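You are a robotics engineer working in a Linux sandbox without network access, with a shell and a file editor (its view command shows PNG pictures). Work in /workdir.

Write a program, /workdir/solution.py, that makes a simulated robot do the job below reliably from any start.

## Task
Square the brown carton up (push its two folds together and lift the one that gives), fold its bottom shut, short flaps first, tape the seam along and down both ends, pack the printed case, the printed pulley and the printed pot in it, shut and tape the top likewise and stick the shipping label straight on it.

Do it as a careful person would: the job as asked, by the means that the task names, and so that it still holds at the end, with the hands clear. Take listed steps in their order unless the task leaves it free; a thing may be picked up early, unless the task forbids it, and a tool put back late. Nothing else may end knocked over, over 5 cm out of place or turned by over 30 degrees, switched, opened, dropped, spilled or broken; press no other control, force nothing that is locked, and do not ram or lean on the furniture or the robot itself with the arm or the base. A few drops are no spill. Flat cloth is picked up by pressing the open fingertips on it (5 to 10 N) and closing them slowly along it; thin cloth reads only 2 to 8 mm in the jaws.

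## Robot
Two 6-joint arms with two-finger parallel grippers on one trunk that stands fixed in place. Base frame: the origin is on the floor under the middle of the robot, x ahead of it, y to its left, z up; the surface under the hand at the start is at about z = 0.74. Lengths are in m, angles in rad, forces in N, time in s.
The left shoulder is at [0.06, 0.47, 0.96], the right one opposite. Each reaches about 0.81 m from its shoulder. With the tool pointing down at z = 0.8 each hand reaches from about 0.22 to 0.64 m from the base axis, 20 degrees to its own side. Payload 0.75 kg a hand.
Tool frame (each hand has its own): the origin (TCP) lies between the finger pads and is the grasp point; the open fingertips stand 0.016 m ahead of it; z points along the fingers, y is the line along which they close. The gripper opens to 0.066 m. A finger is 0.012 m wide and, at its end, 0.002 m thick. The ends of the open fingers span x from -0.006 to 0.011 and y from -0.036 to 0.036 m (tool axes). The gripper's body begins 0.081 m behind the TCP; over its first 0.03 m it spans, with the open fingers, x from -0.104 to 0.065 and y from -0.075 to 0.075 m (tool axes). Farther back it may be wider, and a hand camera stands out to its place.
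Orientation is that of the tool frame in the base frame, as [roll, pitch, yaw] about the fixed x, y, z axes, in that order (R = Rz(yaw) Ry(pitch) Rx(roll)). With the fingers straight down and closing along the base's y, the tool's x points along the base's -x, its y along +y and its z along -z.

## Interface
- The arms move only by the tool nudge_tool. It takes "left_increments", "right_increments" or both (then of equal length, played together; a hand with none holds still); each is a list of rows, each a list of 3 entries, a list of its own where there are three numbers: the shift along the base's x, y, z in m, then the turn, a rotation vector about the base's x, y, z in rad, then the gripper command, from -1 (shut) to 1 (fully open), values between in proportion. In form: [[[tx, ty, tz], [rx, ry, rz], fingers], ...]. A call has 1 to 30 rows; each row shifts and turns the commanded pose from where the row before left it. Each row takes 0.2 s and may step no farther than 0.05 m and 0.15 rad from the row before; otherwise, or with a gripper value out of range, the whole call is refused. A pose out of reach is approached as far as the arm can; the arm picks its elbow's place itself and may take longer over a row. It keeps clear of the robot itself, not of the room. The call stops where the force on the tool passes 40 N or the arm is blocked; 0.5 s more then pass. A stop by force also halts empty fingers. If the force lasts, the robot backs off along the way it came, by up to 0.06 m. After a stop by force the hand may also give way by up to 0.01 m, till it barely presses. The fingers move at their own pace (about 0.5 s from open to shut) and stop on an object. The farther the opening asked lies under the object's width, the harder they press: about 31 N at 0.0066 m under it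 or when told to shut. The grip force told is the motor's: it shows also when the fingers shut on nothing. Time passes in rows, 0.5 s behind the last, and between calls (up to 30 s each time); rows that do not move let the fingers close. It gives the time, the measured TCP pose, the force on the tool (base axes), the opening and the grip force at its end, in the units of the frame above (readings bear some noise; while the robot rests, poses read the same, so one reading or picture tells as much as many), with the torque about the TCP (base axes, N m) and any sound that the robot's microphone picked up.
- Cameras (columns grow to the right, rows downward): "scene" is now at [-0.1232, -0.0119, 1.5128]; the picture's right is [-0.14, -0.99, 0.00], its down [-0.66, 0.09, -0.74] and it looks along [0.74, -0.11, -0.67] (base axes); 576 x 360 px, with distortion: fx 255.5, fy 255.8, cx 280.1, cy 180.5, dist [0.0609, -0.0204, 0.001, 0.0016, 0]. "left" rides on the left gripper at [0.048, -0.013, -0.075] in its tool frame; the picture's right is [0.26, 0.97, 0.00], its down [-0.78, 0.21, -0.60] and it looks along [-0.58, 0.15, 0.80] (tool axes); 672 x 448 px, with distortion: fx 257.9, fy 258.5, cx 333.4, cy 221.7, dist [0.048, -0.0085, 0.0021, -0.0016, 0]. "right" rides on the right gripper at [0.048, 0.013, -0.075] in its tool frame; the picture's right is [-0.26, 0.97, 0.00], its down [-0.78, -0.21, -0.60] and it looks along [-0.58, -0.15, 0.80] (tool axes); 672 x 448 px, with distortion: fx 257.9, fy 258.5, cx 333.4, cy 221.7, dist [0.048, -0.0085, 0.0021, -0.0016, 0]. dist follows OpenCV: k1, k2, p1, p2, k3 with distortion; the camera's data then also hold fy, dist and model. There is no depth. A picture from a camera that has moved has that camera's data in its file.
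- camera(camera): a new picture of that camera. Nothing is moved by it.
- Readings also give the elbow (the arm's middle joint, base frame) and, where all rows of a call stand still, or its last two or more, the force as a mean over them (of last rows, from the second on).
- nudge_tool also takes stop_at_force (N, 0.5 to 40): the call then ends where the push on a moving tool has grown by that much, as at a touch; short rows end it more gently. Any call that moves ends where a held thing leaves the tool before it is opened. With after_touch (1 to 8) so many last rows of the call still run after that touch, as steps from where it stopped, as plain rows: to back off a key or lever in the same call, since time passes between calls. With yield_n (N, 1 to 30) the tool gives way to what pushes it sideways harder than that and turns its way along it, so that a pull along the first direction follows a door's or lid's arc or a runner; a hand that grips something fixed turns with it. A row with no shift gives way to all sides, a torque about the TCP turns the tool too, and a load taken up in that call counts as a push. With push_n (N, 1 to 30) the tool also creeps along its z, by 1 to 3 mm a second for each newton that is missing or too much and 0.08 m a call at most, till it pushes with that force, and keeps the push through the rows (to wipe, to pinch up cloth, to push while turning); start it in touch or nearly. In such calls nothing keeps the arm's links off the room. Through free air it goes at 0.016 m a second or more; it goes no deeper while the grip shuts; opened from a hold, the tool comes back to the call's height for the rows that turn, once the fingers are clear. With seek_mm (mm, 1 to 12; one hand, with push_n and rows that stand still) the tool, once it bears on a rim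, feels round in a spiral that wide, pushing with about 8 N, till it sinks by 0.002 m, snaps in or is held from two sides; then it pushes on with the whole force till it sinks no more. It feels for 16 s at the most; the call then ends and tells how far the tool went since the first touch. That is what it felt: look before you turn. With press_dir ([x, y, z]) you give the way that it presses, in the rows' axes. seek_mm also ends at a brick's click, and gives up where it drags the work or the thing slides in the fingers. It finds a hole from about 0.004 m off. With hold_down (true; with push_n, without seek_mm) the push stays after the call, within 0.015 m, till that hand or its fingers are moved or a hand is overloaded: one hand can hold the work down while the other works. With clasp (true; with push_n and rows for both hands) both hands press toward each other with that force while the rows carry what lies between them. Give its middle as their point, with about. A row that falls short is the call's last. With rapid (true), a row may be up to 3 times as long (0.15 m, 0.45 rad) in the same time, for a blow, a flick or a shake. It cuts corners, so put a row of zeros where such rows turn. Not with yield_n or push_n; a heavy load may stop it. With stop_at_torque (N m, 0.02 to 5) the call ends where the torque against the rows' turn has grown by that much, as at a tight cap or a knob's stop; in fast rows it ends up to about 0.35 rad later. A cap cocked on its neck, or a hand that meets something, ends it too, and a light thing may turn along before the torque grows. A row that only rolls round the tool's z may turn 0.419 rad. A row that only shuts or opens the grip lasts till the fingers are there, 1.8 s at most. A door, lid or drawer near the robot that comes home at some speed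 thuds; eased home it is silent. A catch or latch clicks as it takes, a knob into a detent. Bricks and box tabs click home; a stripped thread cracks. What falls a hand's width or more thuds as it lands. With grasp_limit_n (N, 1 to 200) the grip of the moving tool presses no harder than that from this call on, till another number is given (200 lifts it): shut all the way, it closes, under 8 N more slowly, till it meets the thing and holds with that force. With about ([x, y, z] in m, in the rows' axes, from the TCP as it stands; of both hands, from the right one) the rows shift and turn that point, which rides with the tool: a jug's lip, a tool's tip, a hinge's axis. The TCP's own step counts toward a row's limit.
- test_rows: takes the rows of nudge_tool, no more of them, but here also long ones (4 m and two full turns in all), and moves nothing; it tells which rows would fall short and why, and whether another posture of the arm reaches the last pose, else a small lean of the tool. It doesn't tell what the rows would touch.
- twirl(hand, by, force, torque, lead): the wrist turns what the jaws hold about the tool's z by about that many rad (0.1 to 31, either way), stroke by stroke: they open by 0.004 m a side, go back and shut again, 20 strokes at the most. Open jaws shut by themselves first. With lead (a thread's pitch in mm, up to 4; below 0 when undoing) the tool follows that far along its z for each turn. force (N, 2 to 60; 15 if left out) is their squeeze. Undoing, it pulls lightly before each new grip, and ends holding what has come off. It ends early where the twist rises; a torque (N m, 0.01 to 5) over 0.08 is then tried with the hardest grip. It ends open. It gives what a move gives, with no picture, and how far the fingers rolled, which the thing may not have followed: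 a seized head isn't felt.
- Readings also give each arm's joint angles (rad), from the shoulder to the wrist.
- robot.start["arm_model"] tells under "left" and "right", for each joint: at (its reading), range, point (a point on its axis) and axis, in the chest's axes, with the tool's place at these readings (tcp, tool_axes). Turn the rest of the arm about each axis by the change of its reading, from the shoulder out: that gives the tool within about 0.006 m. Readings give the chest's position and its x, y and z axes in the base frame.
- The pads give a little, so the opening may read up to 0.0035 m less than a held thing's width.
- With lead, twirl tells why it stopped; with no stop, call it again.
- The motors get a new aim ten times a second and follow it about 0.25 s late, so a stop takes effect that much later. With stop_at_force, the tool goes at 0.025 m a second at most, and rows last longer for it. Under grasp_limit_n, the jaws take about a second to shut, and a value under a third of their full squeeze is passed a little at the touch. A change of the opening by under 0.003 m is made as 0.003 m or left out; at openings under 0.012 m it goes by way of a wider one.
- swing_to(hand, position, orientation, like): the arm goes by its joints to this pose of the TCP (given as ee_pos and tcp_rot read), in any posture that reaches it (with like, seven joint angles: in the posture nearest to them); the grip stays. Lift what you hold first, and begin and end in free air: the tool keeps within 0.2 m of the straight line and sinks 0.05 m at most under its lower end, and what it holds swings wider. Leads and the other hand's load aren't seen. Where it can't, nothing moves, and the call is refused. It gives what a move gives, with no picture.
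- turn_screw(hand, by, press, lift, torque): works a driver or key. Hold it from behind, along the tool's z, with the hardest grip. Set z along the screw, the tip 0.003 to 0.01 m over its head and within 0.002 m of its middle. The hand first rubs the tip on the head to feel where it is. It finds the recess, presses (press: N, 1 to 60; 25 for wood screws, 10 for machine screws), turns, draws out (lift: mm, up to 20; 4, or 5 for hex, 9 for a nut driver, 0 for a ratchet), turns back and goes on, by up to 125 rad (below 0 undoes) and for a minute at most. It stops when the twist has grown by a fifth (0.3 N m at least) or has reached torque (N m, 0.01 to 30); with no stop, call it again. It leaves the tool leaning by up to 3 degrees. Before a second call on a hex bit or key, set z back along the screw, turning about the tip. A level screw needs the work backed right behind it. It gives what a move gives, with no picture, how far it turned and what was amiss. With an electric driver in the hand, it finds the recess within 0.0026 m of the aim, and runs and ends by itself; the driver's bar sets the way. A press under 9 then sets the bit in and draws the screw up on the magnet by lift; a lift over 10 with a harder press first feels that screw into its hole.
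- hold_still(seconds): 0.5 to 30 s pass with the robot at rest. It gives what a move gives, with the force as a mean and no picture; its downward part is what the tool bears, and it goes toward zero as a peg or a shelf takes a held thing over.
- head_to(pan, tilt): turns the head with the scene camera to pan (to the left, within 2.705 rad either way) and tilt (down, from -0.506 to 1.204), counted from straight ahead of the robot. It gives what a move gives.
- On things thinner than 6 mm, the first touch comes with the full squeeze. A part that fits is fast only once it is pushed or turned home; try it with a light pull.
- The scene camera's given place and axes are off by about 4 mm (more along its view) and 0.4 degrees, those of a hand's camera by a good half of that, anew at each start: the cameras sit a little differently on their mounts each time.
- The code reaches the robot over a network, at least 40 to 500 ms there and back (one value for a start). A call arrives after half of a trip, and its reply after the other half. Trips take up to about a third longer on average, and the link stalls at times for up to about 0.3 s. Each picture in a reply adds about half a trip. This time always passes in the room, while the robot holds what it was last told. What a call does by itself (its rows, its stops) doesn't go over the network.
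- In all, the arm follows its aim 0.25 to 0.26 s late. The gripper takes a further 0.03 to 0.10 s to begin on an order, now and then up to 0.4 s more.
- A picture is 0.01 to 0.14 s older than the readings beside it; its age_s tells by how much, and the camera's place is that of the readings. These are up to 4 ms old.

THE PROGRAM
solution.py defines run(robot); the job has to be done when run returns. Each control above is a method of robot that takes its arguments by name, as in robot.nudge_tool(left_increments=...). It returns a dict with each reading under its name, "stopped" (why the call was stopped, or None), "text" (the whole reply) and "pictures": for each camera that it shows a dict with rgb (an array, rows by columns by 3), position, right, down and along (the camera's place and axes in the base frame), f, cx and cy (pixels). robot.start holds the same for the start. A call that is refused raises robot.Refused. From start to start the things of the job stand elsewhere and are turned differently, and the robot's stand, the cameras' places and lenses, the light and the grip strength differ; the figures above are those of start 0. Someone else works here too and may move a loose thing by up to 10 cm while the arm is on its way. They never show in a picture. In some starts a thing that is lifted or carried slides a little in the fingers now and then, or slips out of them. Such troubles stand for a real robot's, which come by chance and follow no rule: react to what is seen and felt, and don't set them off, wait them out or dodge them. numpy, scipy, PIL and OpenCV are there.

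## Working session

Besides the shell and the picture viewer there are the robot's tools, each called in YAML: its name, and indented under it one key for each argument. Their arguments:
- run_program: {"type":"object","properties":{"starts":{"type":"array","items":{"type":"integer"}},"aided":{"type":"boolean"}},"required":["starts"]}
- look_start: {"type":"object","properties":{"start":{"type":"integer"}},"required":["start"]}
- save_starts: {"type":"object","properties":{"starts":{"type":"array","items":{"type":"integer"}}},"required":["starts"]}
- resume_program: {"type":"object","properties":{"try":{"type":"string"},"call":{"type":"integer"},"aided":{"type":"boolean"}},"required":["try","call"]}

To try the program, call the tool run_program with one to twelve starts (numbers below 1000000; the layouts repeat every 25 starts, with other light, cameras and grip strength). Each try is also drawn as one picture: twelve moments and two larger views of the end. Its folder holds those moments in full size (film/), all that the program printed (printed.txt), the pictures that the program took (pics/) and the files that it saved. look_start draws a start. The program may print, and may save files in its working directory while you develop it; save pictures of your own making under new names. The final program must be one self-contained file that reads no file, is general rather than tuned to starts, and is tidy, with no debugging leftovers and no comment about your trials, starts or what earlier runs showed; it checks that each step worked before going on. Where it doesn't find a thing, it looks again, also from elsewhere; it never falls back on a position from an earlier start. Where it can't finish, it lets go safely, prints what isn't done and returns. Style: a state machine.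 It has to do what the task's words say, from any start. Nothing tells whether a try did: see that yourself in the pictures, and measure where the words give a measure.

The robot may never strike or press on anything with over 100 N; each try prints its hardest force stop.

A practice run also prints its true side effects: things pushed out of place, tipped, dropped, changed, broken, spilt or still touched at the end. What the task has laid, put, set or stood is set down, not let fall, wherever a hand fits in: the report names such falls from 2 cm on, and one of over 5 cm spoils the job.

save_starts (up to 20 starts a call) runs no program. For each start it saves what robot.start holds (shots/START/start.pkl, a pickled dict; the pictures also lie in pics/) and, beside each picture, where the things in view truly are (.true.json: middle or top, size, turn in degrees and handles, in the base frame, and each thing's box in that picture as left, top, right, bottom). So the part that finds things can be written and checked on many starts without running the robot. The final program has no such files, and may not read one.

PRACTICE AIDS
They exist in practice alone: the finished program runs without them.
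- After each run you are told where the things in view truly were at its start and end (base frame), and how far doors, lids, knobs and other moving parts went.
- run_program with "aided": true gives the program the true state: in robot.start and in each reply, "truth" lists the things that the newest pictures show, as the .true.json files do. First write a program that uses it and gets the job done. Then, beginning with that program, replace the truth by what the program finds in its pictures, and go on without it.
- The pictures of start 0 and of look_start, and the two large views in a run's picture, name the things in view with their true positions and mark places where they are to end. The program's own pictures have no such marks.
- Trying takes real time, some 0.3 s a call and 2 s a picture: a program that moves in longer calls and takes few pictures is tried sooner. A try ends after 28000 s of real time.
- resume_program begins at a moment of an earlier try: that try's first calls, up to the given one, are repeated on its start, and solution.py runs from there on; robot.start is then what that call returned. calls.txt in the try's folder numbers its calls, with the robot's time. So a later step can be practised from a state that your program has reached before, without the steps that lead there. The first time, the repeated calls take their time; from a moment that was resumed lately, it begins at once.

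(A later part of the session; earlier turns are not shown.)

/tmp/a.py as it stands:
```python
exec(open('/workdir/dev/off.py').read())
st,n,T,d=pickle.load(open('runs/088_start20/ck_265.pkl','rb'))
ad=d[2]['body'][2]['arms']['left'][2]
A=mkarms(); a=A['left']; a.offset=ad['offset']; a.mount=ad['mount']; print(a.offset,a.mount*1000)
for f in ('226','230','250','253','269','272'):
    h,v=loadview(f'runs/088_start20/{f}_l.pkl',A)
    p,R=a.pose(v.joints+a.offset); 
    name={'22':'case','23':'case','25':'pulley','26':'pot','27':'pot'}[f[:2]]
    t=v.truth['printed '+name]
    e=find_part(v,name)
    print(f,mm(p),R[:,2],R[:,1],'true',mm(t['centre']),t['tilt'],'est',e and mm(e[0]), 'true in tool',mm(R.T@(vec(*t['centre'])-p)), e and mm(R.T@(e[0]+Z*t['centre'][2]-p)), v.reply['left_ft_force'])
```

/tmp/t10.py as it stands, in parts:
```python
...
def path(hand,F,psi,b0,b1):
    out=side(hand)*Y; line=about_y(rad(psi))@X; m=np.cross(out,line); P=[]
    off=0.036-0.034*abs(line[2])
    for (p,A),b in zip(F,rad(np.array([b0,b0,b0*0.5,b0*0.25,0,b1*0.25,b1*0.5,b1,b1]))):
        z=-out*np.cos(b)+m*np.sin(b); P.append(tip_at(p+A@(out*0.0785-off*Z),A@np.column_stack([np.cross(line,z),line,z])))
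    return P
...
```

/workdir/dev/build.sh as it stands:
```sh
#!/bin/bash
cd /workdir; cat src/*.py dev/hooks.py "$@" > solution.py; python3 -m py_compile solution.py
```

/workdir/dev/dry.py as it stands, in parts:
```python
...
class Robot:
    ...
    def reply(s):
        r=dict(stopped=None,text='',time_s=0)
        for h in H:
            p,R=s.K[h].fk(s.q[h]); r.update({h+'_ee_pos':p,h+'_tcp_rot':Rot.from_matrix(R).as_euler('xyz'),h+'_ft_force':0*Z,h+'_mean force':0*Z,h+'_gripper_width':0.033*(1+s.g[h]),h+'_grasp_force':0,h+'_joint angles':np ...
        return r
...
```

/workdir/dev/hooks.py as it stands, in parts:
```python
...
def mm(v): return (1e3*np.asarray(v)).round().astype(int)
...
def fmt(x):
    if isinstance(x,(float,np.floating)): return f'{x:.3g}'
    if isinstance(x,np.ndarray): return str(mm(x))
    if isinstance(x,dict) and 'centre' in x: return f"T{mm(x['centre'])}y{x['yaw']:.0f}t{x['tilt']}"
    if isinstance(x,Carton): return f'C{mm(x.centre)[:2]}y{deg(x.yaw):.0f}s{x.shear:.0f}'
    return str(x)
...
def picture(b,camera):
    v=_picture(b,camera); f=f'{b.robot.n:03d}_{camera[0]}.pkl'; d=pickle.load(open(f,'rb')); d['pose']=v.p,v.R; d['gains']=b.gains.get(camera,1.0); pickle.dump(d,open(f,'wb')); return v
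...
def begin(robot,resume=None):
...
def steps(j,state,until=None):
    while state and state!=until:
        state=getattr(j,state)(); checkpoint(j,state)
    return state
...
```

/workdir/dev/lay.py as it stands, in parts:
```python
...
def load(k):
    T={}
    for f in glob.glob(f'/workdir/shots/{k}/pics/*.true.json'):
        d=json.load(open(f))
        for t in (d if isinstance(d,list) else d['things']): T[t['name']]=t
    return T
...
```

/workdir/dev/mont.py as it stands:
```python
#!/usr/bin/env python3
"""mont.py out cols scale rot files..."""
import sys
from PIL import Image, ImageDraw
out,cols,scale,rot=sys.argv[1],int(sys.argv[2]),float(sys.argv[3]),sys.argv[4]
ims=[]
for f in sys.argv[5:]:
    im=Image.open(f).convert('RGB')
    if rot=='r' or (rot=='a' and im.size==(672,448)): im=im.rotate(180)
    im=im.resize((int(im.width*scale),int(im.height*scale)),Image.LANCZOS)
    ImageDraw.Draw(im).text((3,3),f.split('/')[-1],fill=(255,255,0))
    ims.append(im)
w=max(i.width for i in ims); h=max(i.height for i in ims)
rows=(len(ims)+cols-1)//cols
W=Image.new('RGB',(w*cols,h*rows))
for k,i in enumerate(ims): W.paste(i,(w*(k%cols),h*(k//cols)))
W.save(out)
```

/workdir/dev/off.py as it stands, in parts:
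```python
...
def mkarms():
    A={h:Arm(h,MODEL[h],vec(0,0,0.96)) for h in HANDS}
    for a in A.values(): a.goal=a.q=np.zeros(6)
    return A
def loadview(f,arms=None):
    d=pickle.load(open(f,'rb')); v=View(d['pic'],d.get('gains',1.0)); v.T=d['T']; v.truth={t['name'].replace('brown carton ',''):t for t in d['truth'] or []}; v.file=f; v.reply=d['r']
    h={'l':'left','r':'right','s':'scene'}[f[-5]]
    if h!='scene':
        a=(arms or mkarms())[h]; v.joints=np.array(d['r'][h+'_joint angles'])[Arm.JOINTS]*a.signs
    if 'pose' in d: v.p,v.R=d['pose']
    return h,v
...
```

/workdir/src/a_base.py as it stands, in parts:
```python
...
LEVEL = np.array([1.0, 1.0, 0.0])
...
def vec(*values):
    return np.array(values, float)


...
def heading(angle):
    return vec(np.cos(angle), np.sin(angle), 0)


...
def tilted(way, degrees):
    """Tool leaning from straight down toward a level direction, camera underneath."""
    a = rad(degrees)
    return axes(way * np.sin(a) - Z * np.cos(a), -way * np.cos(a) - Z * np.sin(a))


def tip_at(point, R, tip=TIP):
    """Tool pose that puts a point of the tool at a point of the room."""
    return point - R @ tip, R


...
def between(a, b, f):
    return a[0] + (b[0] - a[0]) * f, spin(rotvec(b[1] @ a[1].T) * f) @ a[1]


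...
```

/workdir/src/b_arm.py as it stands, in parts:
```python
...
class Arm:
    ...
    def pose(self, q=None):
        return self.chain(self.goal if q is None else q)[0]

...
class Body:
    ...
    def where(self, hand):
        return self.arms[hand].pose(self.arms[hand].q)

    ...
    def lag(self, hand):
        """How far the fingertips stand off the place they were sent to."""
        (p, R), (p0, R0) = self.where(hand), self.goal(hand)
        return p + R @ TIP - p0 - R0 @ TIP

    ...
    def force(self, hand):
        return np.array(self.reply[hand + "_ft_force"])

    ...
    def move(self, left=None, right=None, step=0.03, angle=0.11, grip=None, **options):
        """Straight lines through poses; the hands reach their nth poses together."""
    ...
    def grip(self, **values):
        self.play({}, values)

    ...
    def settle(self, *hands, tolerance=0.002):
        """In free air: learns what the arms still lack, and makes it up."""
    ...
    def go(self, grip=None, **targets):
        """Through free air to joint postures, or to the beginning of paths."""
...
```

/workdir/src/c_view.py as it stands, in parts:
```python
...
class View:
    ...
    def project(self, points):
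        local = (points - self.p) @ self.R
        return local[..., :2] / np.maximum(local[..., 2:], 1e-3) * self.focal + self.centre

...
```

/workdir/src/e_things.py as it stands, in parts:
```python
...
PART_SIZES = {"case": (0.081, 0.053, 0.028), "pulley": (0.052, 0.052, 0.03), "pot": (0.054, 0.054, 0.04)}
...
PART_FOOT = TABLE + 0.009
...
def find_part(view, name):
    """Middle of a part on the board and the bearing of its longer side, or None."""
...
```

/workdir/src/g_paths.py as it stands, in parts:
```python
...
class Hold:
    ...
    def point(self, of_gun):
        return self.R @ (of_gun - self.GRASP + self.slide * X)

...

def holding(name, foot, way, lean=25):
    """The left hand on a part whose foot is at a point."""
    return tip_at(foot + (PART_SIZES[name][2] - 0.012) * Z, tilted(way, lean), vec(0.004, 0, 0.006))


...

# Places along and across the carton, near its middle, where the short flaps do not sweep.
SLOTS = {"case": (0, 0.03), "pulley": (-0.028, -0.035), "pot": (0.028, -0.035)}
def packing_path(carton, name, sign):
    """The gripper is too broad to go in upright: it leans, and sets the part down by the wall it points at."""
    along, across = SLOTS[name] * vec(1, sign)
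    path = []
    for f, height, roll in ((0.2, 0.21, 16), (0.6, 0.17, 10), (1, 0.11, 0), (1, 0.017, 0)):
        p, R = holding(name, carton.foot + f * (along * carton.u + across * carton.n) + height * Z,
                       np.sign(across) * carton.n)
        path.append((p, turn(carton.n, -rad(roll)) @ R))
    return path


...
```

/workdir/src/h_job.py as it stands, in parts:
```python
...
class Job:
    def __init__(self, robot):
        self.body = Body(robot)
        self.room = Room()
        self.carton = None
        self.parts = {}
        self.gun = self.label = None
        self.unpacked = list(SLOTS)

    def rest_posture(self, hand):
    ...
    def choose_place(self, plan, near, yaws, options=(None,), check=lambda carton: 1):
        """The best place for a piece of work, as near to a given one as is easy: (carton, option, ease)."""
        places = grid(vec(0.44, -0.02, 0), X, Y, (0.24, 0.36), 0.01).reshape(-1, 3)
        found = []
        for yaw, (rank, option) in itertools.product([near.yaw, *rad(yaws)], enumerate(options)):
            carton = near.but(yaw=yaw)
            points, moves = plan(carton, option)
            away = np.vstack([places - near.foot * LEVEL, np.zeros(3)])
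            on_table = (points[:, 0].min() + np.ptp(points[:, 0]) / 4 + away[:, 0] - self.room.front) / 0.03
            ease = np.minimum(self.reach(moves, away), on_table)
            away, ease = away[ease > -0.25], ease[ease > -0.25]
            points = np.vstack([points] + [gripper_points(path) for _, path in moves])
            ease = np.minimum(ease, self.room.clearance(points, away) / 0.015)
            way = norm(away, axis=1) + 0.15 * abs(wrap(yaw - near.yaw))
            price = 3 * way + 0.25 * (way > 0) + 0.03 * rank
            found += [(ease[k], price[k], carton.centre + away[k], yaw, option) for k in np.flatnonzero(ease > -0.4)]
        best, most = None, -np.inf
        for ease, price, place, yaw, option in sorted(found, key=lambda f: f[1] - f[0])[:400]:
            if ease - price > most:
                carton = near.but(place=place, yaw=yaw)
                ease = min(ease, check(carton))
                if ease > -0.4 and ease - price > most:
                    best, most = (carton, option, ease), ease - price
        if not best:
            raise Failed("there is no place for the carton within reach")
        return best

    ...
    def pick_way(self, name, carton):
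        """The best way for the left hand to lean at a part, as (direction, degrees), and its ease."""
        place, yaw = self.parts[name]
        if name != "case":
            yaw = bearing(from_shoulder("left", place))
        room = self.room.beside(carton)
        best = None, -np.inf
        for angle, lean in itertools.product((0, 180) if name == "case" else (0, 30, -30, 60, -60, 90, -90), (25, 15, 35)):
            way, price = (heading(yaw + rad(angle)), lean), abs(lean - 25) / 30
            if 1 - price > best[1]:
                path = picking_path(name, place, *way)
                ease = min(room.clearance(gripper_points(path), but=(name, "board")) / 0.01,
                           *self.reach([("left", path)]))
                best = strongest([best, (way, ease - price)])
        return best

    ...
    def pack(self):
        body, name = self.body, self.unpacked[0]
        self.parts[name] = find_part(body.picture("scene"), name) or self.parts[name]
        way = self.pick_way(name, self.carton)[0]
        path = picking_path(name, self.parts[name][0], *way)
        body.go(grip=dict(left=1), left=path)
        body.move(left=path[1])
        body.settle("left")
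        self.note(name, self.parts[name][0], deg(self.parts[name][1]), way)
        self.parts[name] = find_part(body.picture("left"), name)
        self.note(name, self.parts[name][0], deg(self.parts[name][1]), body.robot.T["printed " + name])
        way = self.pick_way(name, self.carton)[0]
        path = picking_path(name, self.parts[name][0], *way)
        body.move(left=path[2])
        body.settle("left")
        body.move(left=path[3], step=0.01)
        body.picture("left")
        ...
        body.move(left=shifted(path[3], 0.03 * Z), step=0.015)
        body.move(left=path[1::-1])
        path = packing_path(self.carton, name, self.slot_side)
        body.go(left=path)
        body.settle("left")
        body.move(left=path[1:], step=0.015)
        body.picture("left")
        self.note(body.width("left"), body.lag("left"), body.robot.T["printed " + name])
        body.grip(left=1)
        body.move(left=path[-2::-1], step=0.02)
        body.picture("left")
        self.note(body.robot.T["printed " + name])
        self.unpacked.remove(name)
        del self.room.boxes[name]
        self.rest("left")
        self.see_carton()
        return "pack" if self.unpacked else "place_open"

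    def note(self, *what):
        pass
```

```bash
cd /workdir; python3 - <<'E'
import re
s=open('src/g_paths.py').read()
old=s[s.index('def holding('):s.index('# Places along and across the carton')]
new='''def holding(name, foot, way, lean, sign):
    """The left hand on a part whose foot is at a point. The pot is taken by its wall, to this side of it."""
    return tip_at(foot + (PART_SIZES[name][2] - 0.012) * Z, tilted(way, lean),
                  vec(0.004, 0.023 * sign * (name == "pot"), 0.006))


def picking_path(name, place, way, lean, sign):
    foot = place * LEVEL + PART_FOOT * Z
    return [holding(name, foot + height * Z - back * way, way, lean, sign)
            for height, back in ((0.19, 0.03), (0.09, 0.02), (0.04, 0.005), (0, 0))]


'''
s=s.replace(old,new)
s=s.replace("                       np.sign(across) * carton.n)\n","                       np.sign(across) * carton.n, 25, sign)\n")
open('src/g_paths.py','w').write(s)
s=open('src/h_job.py').read()
s=s.replace("price = 3 * way + 0.25 * (way > 0) + 0.03 * rank","price = 1.5 * way + 0.15 * (way > 0) + 0.03 * rank")
s=s.replace("path = picking_path(name, place, *way)","path = picking_path(name, place, *way, self.slot_side)")
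s=s.replace("path = picking_path(name, self.parts[name][0], *way)","path = picking_path(name, self.parts[name][0], *way, self.slot_side)")
s=s.replace("        self.unpacked = list(SLOTS)\n","        self.unpacked, self.slot_side = list(SLOTS), 1\n")
s=s.replace("        body.go(grip=dict(left=1), left=path)\n        body.move(left=path[1])\n        body.settle(\"left\")\n        self.note(name,","        wide = -0.05 if name == \"pot\" else 1\n        body.go(grip=dict(left=wide), left=path)\n        body.move(left=path[1])\n        body.settle(\"left\")\n        self.note(name,")
s=s.replace("        body.grip(left=1)\n        body.move(left=path[-2::-1], step=0.02)","        body.grip(left=min(wide + 0.0, 1) if name != \"pot\" else -0.4)\n        body.move(left=path[-2::-1], step=0.02)")
open('src/h_job.py','w').write(s)
E
cat > /tmp/x.py <<'E'
def run(robot):
    j,st=begin(robot,('088_start20',265)); steps(j,st,'take_label')
E
dev/build.sh /tmp/x.py
```

```text
(no output)
```

resume_program:
  try: "runs/088_start20"
  call: 265
  aided: true

```text
start 20: the program ran to its end; ended at 691 s after 123 calls; force stops 0; side effects: none; picture: runs/089_start20/film.png
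truly, at the start (base frame, m): brown carton middle [0.434, -0.011, 0.742], turned -108.0 degrees; printed case middle [0.376, 0.247, 0.763], turned -36.0 degrees; brown carton inside top [0.392, 0.003, 0.818], turned -108.0 degrees; printed pulley middle [0.439, 0.317, 0.764], turned -42.0 degrees; printed pot middle [0.502, 0.388, 0.769], turned -42.0 degrees; shipping label middle [0.613, -0.273, 0.815], turned -68.0 degrees; red tape gun middle [0.444, -0.451, 0.769], turned 0.0 degrees; parts board middle [0.439, 0.317, 0.744], turned -42.0 degrees; brown carton left bottom flap middle [0.364, 0.049, 0.748], turned to 0.0 degrees (shut 90.0, open 0.0); brown carton front bottom flap middle [0.35, 0.016, 0.742], turned to 0.0 degrees (shut 90.0, open 0.0); brown carton left wall middle [0.445, 0.022, 0.748], turned to 2.0 degrees (shut 90.0, open 0.0); brown carton left top flap middle [0.526, -0.004, 0.748], turned to 0.0 degrees (shut 90.0, open 0.0); brown carton front top flap middle [0.519, -0.038, 0.742], turned to 0.0 degrees (shut 90.0, open 0.0); brown carton back bottom flap middle [0.304, -0.126, 0.751], turned to 0.0 degrees (shut 90.0, open 0.0)
truly, at the end (base frame, m): brown carton middle [0.401, -0.133, 0.792], turned 148.0 degrees; printed pot middle [0.464, 0.362, 0.769], turned -77.0 degrees; shipping label middle [0.613, -0.273, 0.815], turned -68.0 degrees; red tape gun middle [0.446, -0.44, 0.769], turned 12.0 degrees
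truly, parts that move: brown carton left bottom flap turns from 90 (shut) to 0 (open) degrees: 0 at the start, 0 to 91.5 on the way, 90.5 at the end; brown carton front bottom flap turns from 90 (shut) to 0 (open) degrees: 0 at the start, 0 to 90.4 on the way, 90.1 at the end; brown carton left wall turns from 90 (shut) to 0 (open) degrees: 2 at the start, 2 to 87.8 on the way, 87.8 at the end; brown carton left top flap turns from 90 (shut) to 0 (open) degrees: 0 at the start, 0 to 172 on the way, 95.6 at the end; brown carton front top flap turns from 90 (shut) to 0 (open) degrees: 0 at the start, 0 to 90.5 on the way, 90.5 at the end; brown carton back bottom flap turns from 90 (shut) to 0 (open) degrees: 0 at the start, 0 to 90.2 on the way, 90.1 at the end; brown carton back top flap turns from 90 (shut) to 0 (open) degrees: 0.9 at the start, 0.6 to 90.5 on the way, 90.4 at the end; brown carton right top flap turns from 90 (shut) to 0 (open) degrees: -0 at the start, -0.8 to 172 on the way, 94.8 at the end

#353 [-126    2] off[  1  -3 -10] true[-129    0  -15] lean1 side-1 yaw12 piv36 g[-66  -7  -4] F[  8  -2 -12]
#354 [-126    6] off[ 3 -2 -9] true[-128    1  -10] lean1 side-1 yaw10 piv36 g[-67  -9  -5] F[  8  -2 -12]
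#355 [-126   10] off[ 3 -2 -5] true[-127    6   -4] lean1 side-2 yaw6 piv37 g[-68  -9  -5] F[ 7 -2 -8]
#356 [-126   14] off[26  5  6] true[-69   8  18] lean-12 side-2 yaw2 piv37 g[-71 -10  -6] F[-1  0 -9] rip
#357 [-100   20] off[23  0 -5] true[-59 -11   9] lean-6 side-1 yaw16 piv36 g[-71  -7  -5] F[15  6  0] rip
#358 [-85  20] off[19 -4 -5] true[-53  -4   9] lean-4 side-1 yaw6 piv37 g[-69  -8  -6] F[12  5  4] rip
#359 [-50  20] off[14 -5 -4] true[-20  -4   9] lean-2 side-1 yaw2 piv37 g[-70  -9  -7] F[11  6  5] rip
#360 [-15  20] off[15 -6 -4] true[15 -8 10] lean1 side-1 yaw3 piv37 g[-69  -9  -7] F[11  7  5] rip
#361 [-15  20] off[13 -5 -4] true[  4 -11  10] lean3 side-0 yaw4 piv36 g[-68  -9  -7] F[9 6 6] rip
== #361 t=626 tape2
#365 beside goal[-15   0  20] read[-3 -5 16] true[  4 -12  10] lean3 side-0 yaw4 piv36 g[-68  -9  -8] C[0 4]y-3 F[7 5 4]
#366 [40 20] off[ 8 -4 -1] true[ 68 -17  10] lean18 side0 yaw3 piv35 g[-67 -11  -8] F[7 7 5] rip
#367 [88 20] off[ 4 -2 -1] true[100 -20  11] lean45 side1 yaw4 piv34 g[-63 -13  -9] F[ 1 -9  4]
  #368>> heard: snap
#368 [94 20] off[ 20  -7 -20] true[135 -30 -17] lean36 side2 yaw2 piv34 g[-64 -12 -10] F[ 1 -6 -2] snap
#369 [126   0] off[-5 -5 -8] true[122 -28 -12] lean46 side0 yaw-1 piv33 g[-63 -14 -10] F[ -2 -10  -4]
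#370 [126 -20] off[-7 -5 -2] true[123 -32 -29] lean46 side0 yaw-3 piv31 g[-64 -14 -10] F[-3  2  1]
#371 [126 -42] off[-8 -5 -1] true[124 -32 -50] lean46 side0 yaw-3 piv31 g[-64 -14 -10] F[-2  4  2]
#372 [134 -40] off[-7 -3 -2] true[143 -33 -56] lean43 side1 yaw-2 piv31 g[-64 -13 -10] F[ -1   4 -11]
#374 off goal[144   0  92] read[137  -2  87] true[154 -22  74] lean28 side1 yaw4 piv35 g[-68 -13 -10] C[-1  4]y-3 F[  1   2 -10]
== #374 t=651 put_gun
#379 down true[-291 -302  -83] lean27 side35 yaw32 piv34 g[-72 -19 -10] F[1 0 7]
#380 down true[-311 -280  -79] lean37 side47 yaw28 piv31 g[-71 -20 -10] F[11  0 -4]
#381 down true[-321 -267  -82] lean46 side56 yaw25 piv32 g[-72 -20  -8] F[10  1 -5]
#382 down true[-333 -257  -79] lean57 side65 yaw17 piv24 g[-71 -20  -8] F[0 0 3]
#383 down true[-339 -248  -79] lean73 side78 yaw9 piv10 g[-69 -20  -6] F[1 0 4]
#384 down true[-338 -249  -78] lean90 side90 yaw0 piv-1 g[-67 -20  -5] F[ 1 -2 11]
#388 gun [ 450 -443  769] 0.233 
== #388 t=691 take_label
```

```bash
cd /workdir/runs/089_start20; head -42 printed.txt | cut -c1-220; ls *.png | tr '\n' ' '
```

```text
#268 pot [515 385   0] -153 (array([0.943, 0.333, 0.   ]), 25)  T:[355  33 792] y156 s88 u_z-0.00 v_z1.00 B91/?/?/?
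#269 pot [515 385   0] 134 T[502 388 769]y-42t0  T:[355  33 792] y156 s88 u_z-0.00 v_z1.00 B91/?/?/?
#274 0 T[482 364 777]y-81t32  T:[355  33 792] y156 s88 u_z-0.00 v_z1.00 B91/?/?/?
#281 0 [ 0 -1  1] T[464 362 769]y-77t0  T:[354  33 793] y156 s88 u_z0.00 v_z1.00 B91/90/90/90
#284 T[464 362 769]y-77t0  T:[354  32 792] y156 s88 u_z0.00 v_z1.00 B91/90/90/?
#286 see C[359  30]y-25s88 0.517 
== #286 t=489 place_open
#286 goal C[450 -70]y-30s88 1 
#295 see C[444 -69]y-33s88 0.476 
== #295 t=511 fold_short
#300 2 l:lag[-1  3  3] F[-9 16  1] r:lag[ 7 -7  6] F[-12 -12   2]  T:[438 -65 793] y148 s88 u_z-0.00 v_z1.00 B91/90/?/? T22/27/0/1
#301 4 l:lag[3 0 9] F[ 3 -5  8] r:lag[0 2 6] F[2 1 8]  T:[438 -65 792] y148 s88 u_z0.00 v_z1.00 B91/90/90/? T85/79/0/1
#302 6 l:lag[4 1 6] F[ 2 -3  8] r:lag[-1  2  6] F[-2 -1  6]  T:[438 -65 792] y148 s88 u_z0.00 v_z1.00 B91/90/90/? T125/122/0/1
#303 0.0076 0.0082 l:lag[3 1 2] F[ 3 -4  9] r:lag[ 2 -4  0] F[-14  -7   2]  T:[438 -68 792] y147 s88 u_z0.00 v_z1.00 B91/90/90/? T172/172/0/1
#308 see C[440 -70]y-33s90 0.566 
== #308 t=540 fold_long
#314 far l:lag[11  6  4] F[-5 14  3] r:lag[-1  0  0] F[-7 -8  2]  T:[441 -75 792] y148 s88 u_z0.00 v_z1.00 B91/90/90/? T94/95/8/41
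#315 far l:lag[-5  0 -1] F[ 0 -7 17] r:lag[-1  0  0] F[-5 -4  2]  T:[439 -65 792] y148 s88 u_z0.00 v_z1.00 B91/90/90/? T94/95/1/90
#318 near l:lag[-5  0 -2] F[ 1  2 14] r:lag[ 0 -3  0] F[ -8 -12   3]  T:[439 -65 792] y148 s88 u_z0.00 v_z1.00 B91/90/90/? T94/95/42/90
#319 near l:lag[-6  0 -2] F[-6  1 12] r:lag[ 1  0 -1] F[ 4  4 12]  T:[439 -65 792] y148 s88 u_z0.00 v_z1.00 B91/90/90/? T94/95/90/90
#322 both l:lag[-4  5 -2] F[-3  2 26] r:lag[ 0 -1 -2] F[ 3  4 11]  T:[439 -65 792] y148 s88 u_z-0.00 v_z1.00 B90/90/90/? T95/95/90/90
#324 held l:lag[-4  4 -2] F[-1  3 23] r:lag[-1  4 -3] F[-5  0 -6]  T:[439 -66 792] y148 s88 u_z-0.00 v_z1.00 B90/90/90/? T96/95/90/90
#325 see C[437 -70]y-29s90 0.362  T:[439 -66 792] y148 s88 u_z-0.00 v_z1.00 B90/90/90/? T96/95/90/90
== #325 t=570 take_gun
#327 gun [ 447 -444  769] 12.9  T:[439 -66 792] y148 s88 u_z-0.00 v_z1.00 B90/90/90/? T96/95/90/90
#328 gun [ 451 -447  769] 10.1 [0.444, -0.442, 0.769] 11  T:[439 -66 792] y148 s88 u_z-0.00 v_z1.00 B90/90/90/? T96/95/90/90
#341 up goal[-272 -324   48] read[-270 -325   48] true[-276 -312   42] lean23 side31 yaw39 piv39 g[-64 -21  -8] C[0 5]y-3 F[  0   0 -10]
#344 swung goal[-167    0   50] read[-167    2   57] true[-162   17   54] lean1 side-4 yaw3 piv38 g[-66  -9  -4] C[0 4]y-3 F[-16  -4  -9]
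#347 settled goal[-167    0   50] read[-166   -1   49] true[-159   14   45] lean0 side-3 yaw3 piv38 g[-66  -9  -5] C[0 4]y-3 F[15  3  1]
== #348 t=608 tape
#350 [-126  -45] off[  0  -7 -11] true[-130    6  -63] lean2 side-2 yaw4 piv38 g[-66  -8  -4] F[21  3 -6] rip
  #351>> heard: snap, rip
#351 [-126   -6] off[ 1 -2 -8] true[-128    6  -22] lean1 side-2 yaw7 piv37 g[-68  -8  -4] F[  7  -2 -12] snap rip
#352 [-126   -2] off[ 1 -2 -8] true[-130    0  -18] lean1 side-1 yaw12 piv36 g[-67  -8  -4] F[  7  -2 -11]
#353 [-126    2] off[  1  -3 -10] true[-129    0  -15] lean1 side-1 yaw12 piv36 g[-66  -7  -4] F[  8  -2 -12]
#354 [-126    6] off[ 3 -2 -9] true[-128    1  -10] lean1 side-1 yaw10 piv36 g[-67  -9  -5] F[  8  -2 -12]
#355 [-126   10] off[ 3 -2 -5] true[-127    6   -4] lean1 side-2 yaw6 piv37 g[-68  -9  -5] F[ 7 -2 -8]
#356 [-126   14] off[26  5  6] true[-69   8  18] lean-12 side-2 yaw2 piv37 g[-71 -10  -6] F[-1  0 -9] rip
#357 [-100   20] off[23  0 -5] true[-59 -11   9] lean-6 side-1 yaw16 piv36 g[-71  -7  -5] F[15  6  0] rip
#358 [-85  20] off[19 -4 -5] true[-53  -4   9] lean-4 side-1 yaw6 piv37 g[-69  -8  -6] F[12  5  4] rip
#359 [-50  20] off[14 -5 -4] true[-20  -4   9] lean-2 side-1 yaw2 piv37 g[-70  -9  -7] F[11  6  5] rip
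#360 [-15  20] off[15 -6 -4] true[15 -8 10] lean1 side-1 yaw3 piv37 g[-69  -9  -7] F[11  7  5] rip
266_s.png 269_l.png 272_l.png 274_l.png 281_l.png 284_l.png 286_s.png 295_s.png 308_s.png 325_s.png 326_s.png 328_r.png 341_s.png 344_s.png 347_s.png 348_l.png 365_s.png 374_s.png 388_s.png film.png 
```

View /workdir/runs/089_start20/film.png

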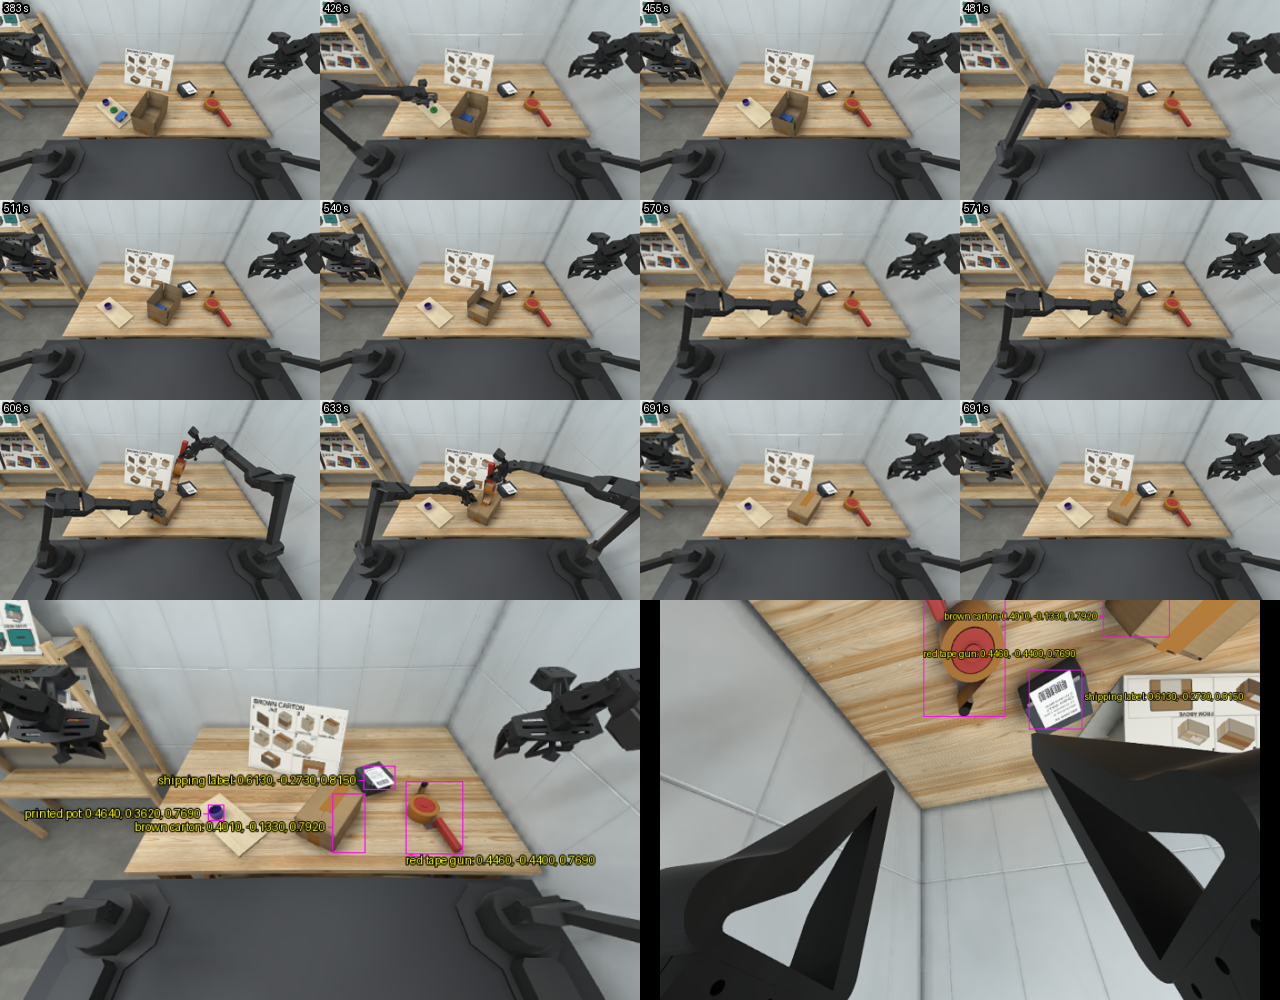

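```bash
cd /workdir/runs/089_start20; python3 ../../dev/mont.py /tmp/m.png 3 0.8 a 269_l.png 272_l.png 274_l.png; cd /workdir; sed -i "s/for f in ('226','230','250','253','269','272')/for f in ('269','272','274')/; s#runs/088_start20/{f}#runs/089_start20/{f}#" /tmp/a.py; python3 /tmp/a.py; python3 - <<'E'
import pickle
d=pickle.load(open('/workdir/runs/089_start20/269_l.pkl','rb'))
print([t for t in d['truth'] if 'pot' in t['name']])
E
```

```text
[ 0.   -0.   -0.   -0.03 -0.05  0.09] [ 0.    2.42  0.45 -1.5   4.24  0.87]
269 [504.8 358.8 874.1] [ 0.4   0.14 -0.9 ] [-0.34  0.94 -0.  ] true [502. 388. 769.] 0 est [514.9 385.4   0. ] true in tool [38.2 28.6 98.1] [ 28.   21.8 102.9] [2.1, -1.0, 3.8]
272 [532.9 369.4 796.8] [ 0.42  0.15 -0.89] [-0.33  0.94 -0.  ] true [494. 365. 774.] 18 est [510.1 365.2   0. ] true in tool [44.3  8.7  3.3] [30.7  3.6 10.1] [-5.8, 7.1, 14.6]
274 [532.  365.  790.1] [ 0.42  0.14 -0.9 ] [-0.34  0.94 -0.01] true [482. 364. 777.] 32 est [499.9 367.2   0. ] true in tool [48.1 16.2 -9.3] [32.1 13.2 -1.4] [1.9, -0.2, 4.8]
[{'name': 'printed pot', 'centre': [0.502, 0.388, 0.769], 'size': [0.054, 0.053, 0.04], 'yaw': -42.0, 'tilt': 0, 'foot_top_z': [0.749, 0.789]}]
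```

View /tmp/m.png

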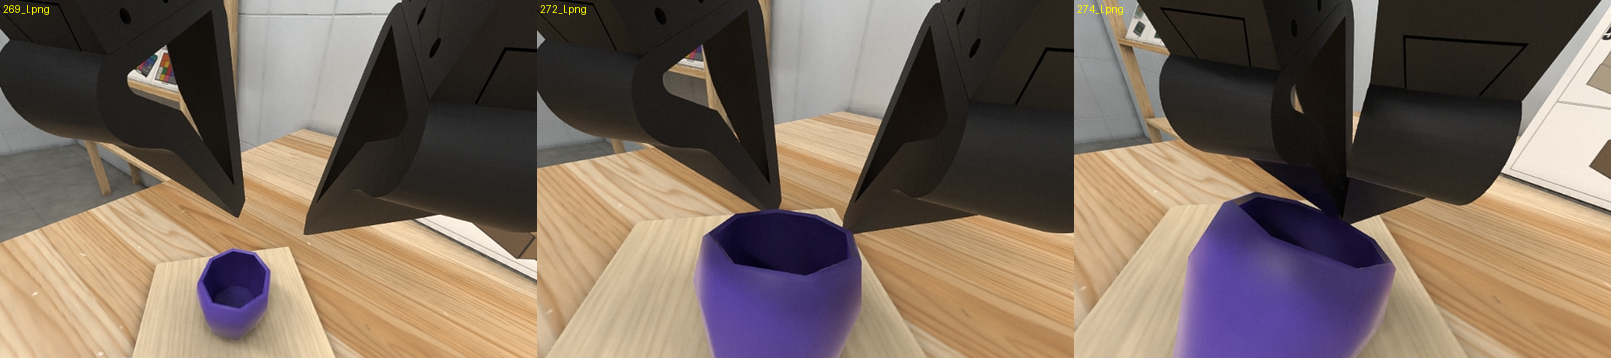

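```bash
cd /workdir; cat > /tmp/b.py <<'E'
exec(open('/workdir/dev/off.py').read())
st,n,T,d=pickle.load(open('runs/088_start20/ck_265.pkl','rb'))
ad=d[2]['body'][2]['arms']['left'][2]
A=mkarms(); a=A['left']; a.offset=ad['offset']; a.mount=ad['mount']
ims=[]
for f,name in (('088_start20/250','pulley'),('088_start20/253','pulley'),('089_start20/269','pot'),('089_start20/272','pot')):
    h,v=loadview(f'runs/{f}_l.pkl',A)
    p,R=a.pose(v.joints+a.offset); e=find_part(v,name)[0]; w=v.reply['left_gripper_width']
    im=cv2.resize(v.rgb,None,fx=2,fy=2,interpolation=cv2.INTER_CUBIC)
    def dots(P,c,r=1):
        for q in (v.project(np.array(P))+0.5)*2-0.5: cv2.circle(im,(int(round(q[0])),int(round(q[1]))),r,c,-1)
    dots([p+R@vec(x,s*w/2,0.016) for x in (-0.001,0.004,0.009) for s in (1,-1)],(0,255,255),3)
    for r,z in ((0.026,0.018),(0.026,0),(0.01,0.03)) if name=='pulley' else ((0.022,0.04),(0.027,0.02),(0.02,0)):
        dots([e+(PART_FOOT+z)*Z+r*heading(t) for t in np.linspace(0,6.28,40)],(255,255,0))
    ims.append(im[::-1,::-1][330:896,350:1050])
cv2.imwrite('/tmp/m.png',np.vstack([np.hstack(ims[:2]),np.hstack(ims[2:])])[...,::-1])
E
python3 /tmp/b.py
```

```text
(no output)
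```

View /tmp/m.png

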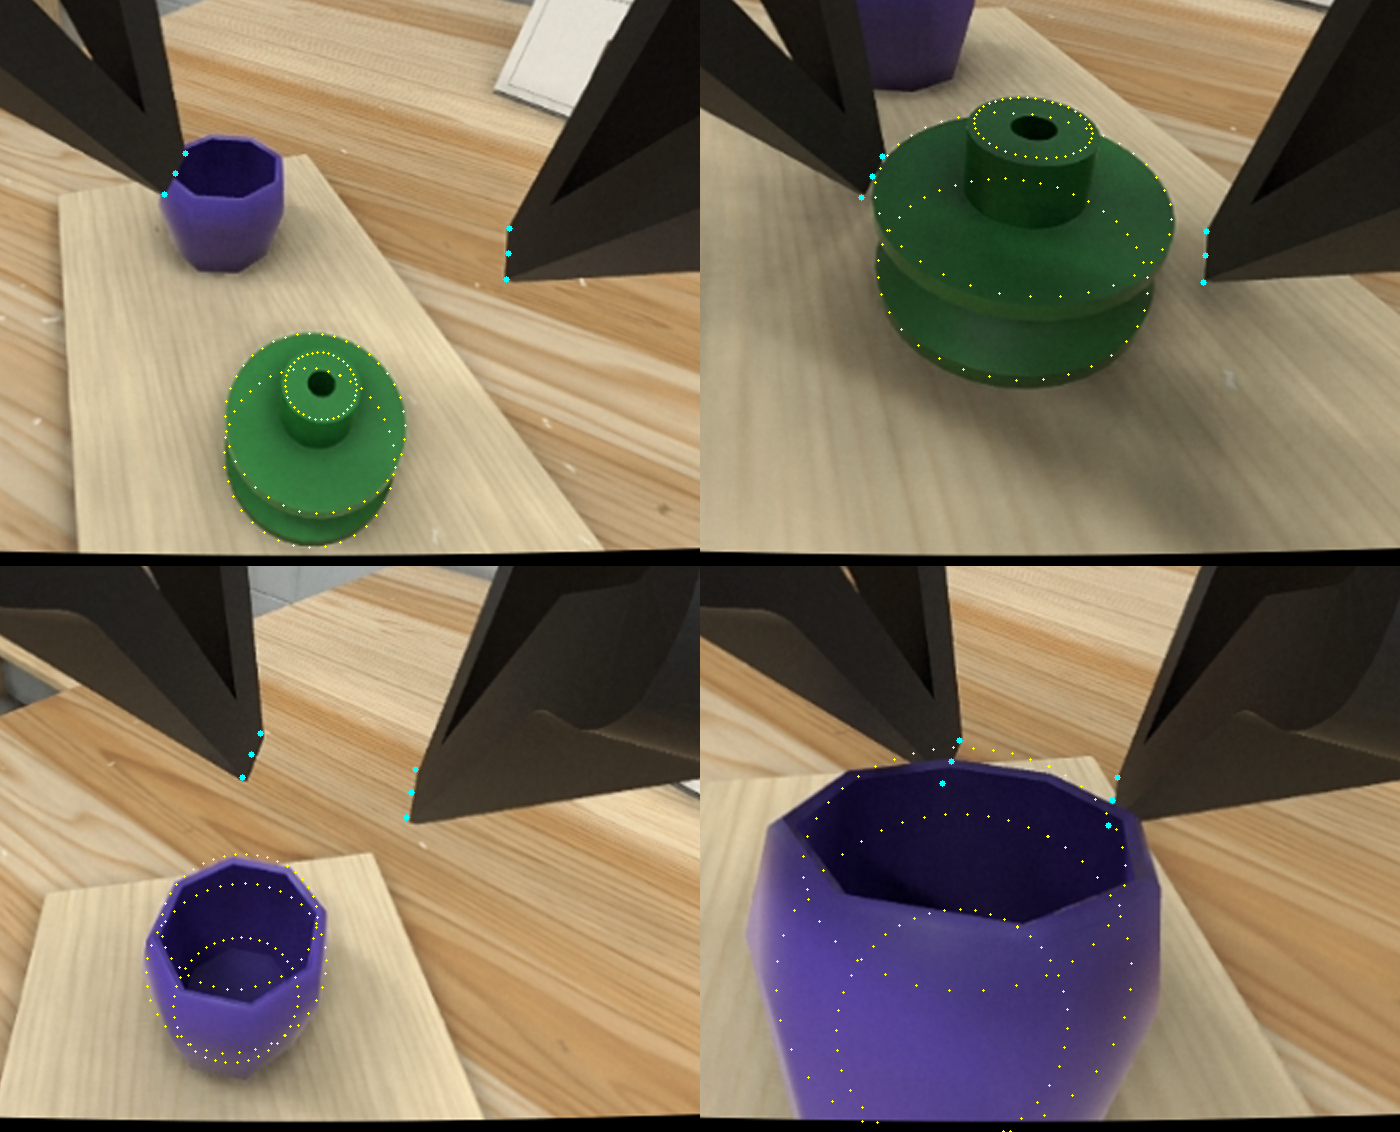

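```bash
cd /workdir; cat > /tmp/x.py <<'E'
def run(robot):
    j,st=begin(robot,('088_start20',265)); b=j.body; name='pot'
    j.parts[name] = find_part(b.picture("scene"), name)
    way = j.pick_way(name, j.carton)[0]
    path = picking_path(name, j.parts[name][0], *way, 1)
    b.go(grip=dict(left=-0.05), left=path)
    def show():
        e=find_part(b.picture('left'),name); print(b.robot.n, mm(b.where('left')[0]), mm(b.lag('left')), e and mm(e[0]), fmt(b.robot.T['printed pot']), b.force('left'))
    show()
    for p in [path[1],between(path[1],path[2],0.5),path[2],path[2],between(path[2],path[3],0.25),between(path[2],path[3],0.5),between(path[2],path[3],0.75)]:
        b.move(left=p); show()
E
dev/build.sh /tmp/x.py
```

```text
(no output)
```

resume_program:
  try: "runs/088_start20"
  call: 265
  aided: true

```text
start 20: the program ran to its end; ended at 470 s after 17 calls; force stops 0; side effects: pc pot is still touched; picture: runs/090_start20/film.png
truly, at the start (base frame, m): brown carton middle [0.434, -0.011, 0.742], turned -108.0 degrees; printed case middle [0.376, 0.247, 0.763], turned -36.0 degrees; brown carton inside top [0.392, 0.003, 0.818], turned -108.0 degrees; printed pulley middle [0.439, 0.317, 0.764], turned -42.0 degrees; printed pot middle [0.502, 0.388, 0.769], turned -42.0 degrees; shipping label middle [0.613, -0.273, 0.815], turned -68.0 degrees; red tape gun middle [0.444, -0.451, 0.769], turned 0.0 degrees; parts board middle [0.439, 0.317, 0.744], turned -42.0 degrees; brown carton left bottom flap middle [0.364, 0.049, 0.748], turned to 0.0 degrees (shut 90.0, open 0.0); brown carton front bottom flap middle [0.35, 0.016, 0.742], turned to 0.0 degrees (shut 90.0, open 0.0); brown carton left wall middle [0.445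, 0.022, 0.748], turned to 2.0 degrees (shut 90.0, open 0.0); brown carton left top flap middle [0.526, -0.004, 0.748], turned to 0.0 degrees (shut 90.0, open 0.0); brown carton front top flap middle [0.519, -0.038, 0.742], turned to 0.0 degrees (shut 90.0, open 0.0); brown carton back bottom flap middle [0.304, -0.126, 0.751], turned to 0.0 degrees (shut 90.0, open 0.0)
truly, at the end (base frame, m): brown carton middle [0.325, -0.038, 0.792], turned 156.0 degrees; printed case middle [0.364, 0.064, 0.758], turned 62.0 degrees; brown carton inside top [0.356, 0.032, 0.748], turned 156.0 degrees; printed pulley middle [0.317, 0.01, 0.761], turned -165.0 degrees; printed pot middle [0.489, 0.363, 0.771], turned -42.0 degrees; shipping label middle [0.613, -0.273, 0.815], turned -68.0 degrees; parts board middle [0.439, 0.317, 0.744], turned -42.0 degrees; brown carton back wall middle [0.383, 0.104, 0.792], turned to 92.2 degrees (shut 90.0, open 0.0); brown carton back top flap middle [0.382, 0.104, 0.881], turned to 0.6 degrees (shut 90.0, open 0.0); brown carton left bottom flap middle [0.421, 0.001, 0.746], turned to 91.2 degrees (shut 90.0, open 0.0); brown carton left wall middle [0.456, -0.013, 0.792], turned to 87.8 degrees (shut 90.0, open 0.0); brown carton right wall middle [0.252, 0.079, 0.792], turned to 87.8 degrees (shut 90.0, open 0.0); brown carton left top flap middle [0.456, -0.013, 0.877], turned to -0.0 degrees (shut 90.0, open 0.0); brown carton right top flap middle [0.252, 0.078, 0.877], turned to -0.0 degrees (shut 90.0, open 0.0); leaflet middle [0.798, 0.069, 0.873], turned -106.0 degrees; red tape gun middle [0.444, -0.442, 0.769], turned 11.0 degrees
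truly, parts that move: brown carton left bottom flap turns from 90 (shut) to 0 (open) degrees: 0 at the start, 0 to 91.2 on the way, 91.2 at the end; brown carton front bottom flap turns from 90 (shut) to 0 (open) degrees: 0 at the start, 0 to 90.3 on the way, 90.3 at the end; brown carton left wall turns from 90 (shut) to 0 (open) degrees: 2 at the start, 2 to 87.8 on the way, 87.8 at the end; brown carton left top flap turns from 90 (shut) to 0 (open) degrees: 0 at the start, 0 to 0 on the way, -0 at the end; brown carton front top flap turns from 90 (shut) to 0 (open) degrees: 0 at the start, 0 to 0.1 on the way, 0.1 at the end; brown carton back bottom flap turns from 90 (shut) to 0 (open) degrees: 0 at the start, 0 to 0 on the way, 0 at the end; brown carton back top flap turns from 90 (shut) to 0 (open) degrees: 0.6 at the start, 0.6 to 0.6 on the way, 0.6 at the end; brown carton back wall turns from 90 (shut) to 0 (open) degrees: 92.2 at the start, 92.2 to 92.2 on the way, 92.2 at the end
268 [496 357 974] [1 3 0] [519 387   0] T[502 388 769]y-42t0 [-8.9  3.7 -1.5]
270 [505 359 874] [0 2 0] [515 385   0] T[502 388 769]y-42t0 [ 1.9 -1.2  3.8]
272 [509 362 847] [-2  2 -2] [507 370   0] T[489 365 769]y-41t0 [-6.3  1.3  2. ]
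274 [519 363 823] [ 1  1 -1] [503 360   0] T[488 362 769]y-41t0 [-6.9  2.7  2.6]
276 [521 362 824] [3 0 0] [503 360   0] T[488 362 769]y-41t0 [-4.2 -0.2  2.6]
278 [522 363 815] [3 1 1] [502 360   0] T[488 362 769]y-41t0 [-5.4  1.   3.9]
280 [523 363 806] [2 0 2] [502 359   0] T[488 362 769]y-41t0 [-8.6  1.4  3.5]
282 [526 366 799] [4 2 5] [504 361   0] T[489 363 771]y-42t5 [-7.7  3.5  8.5]
```

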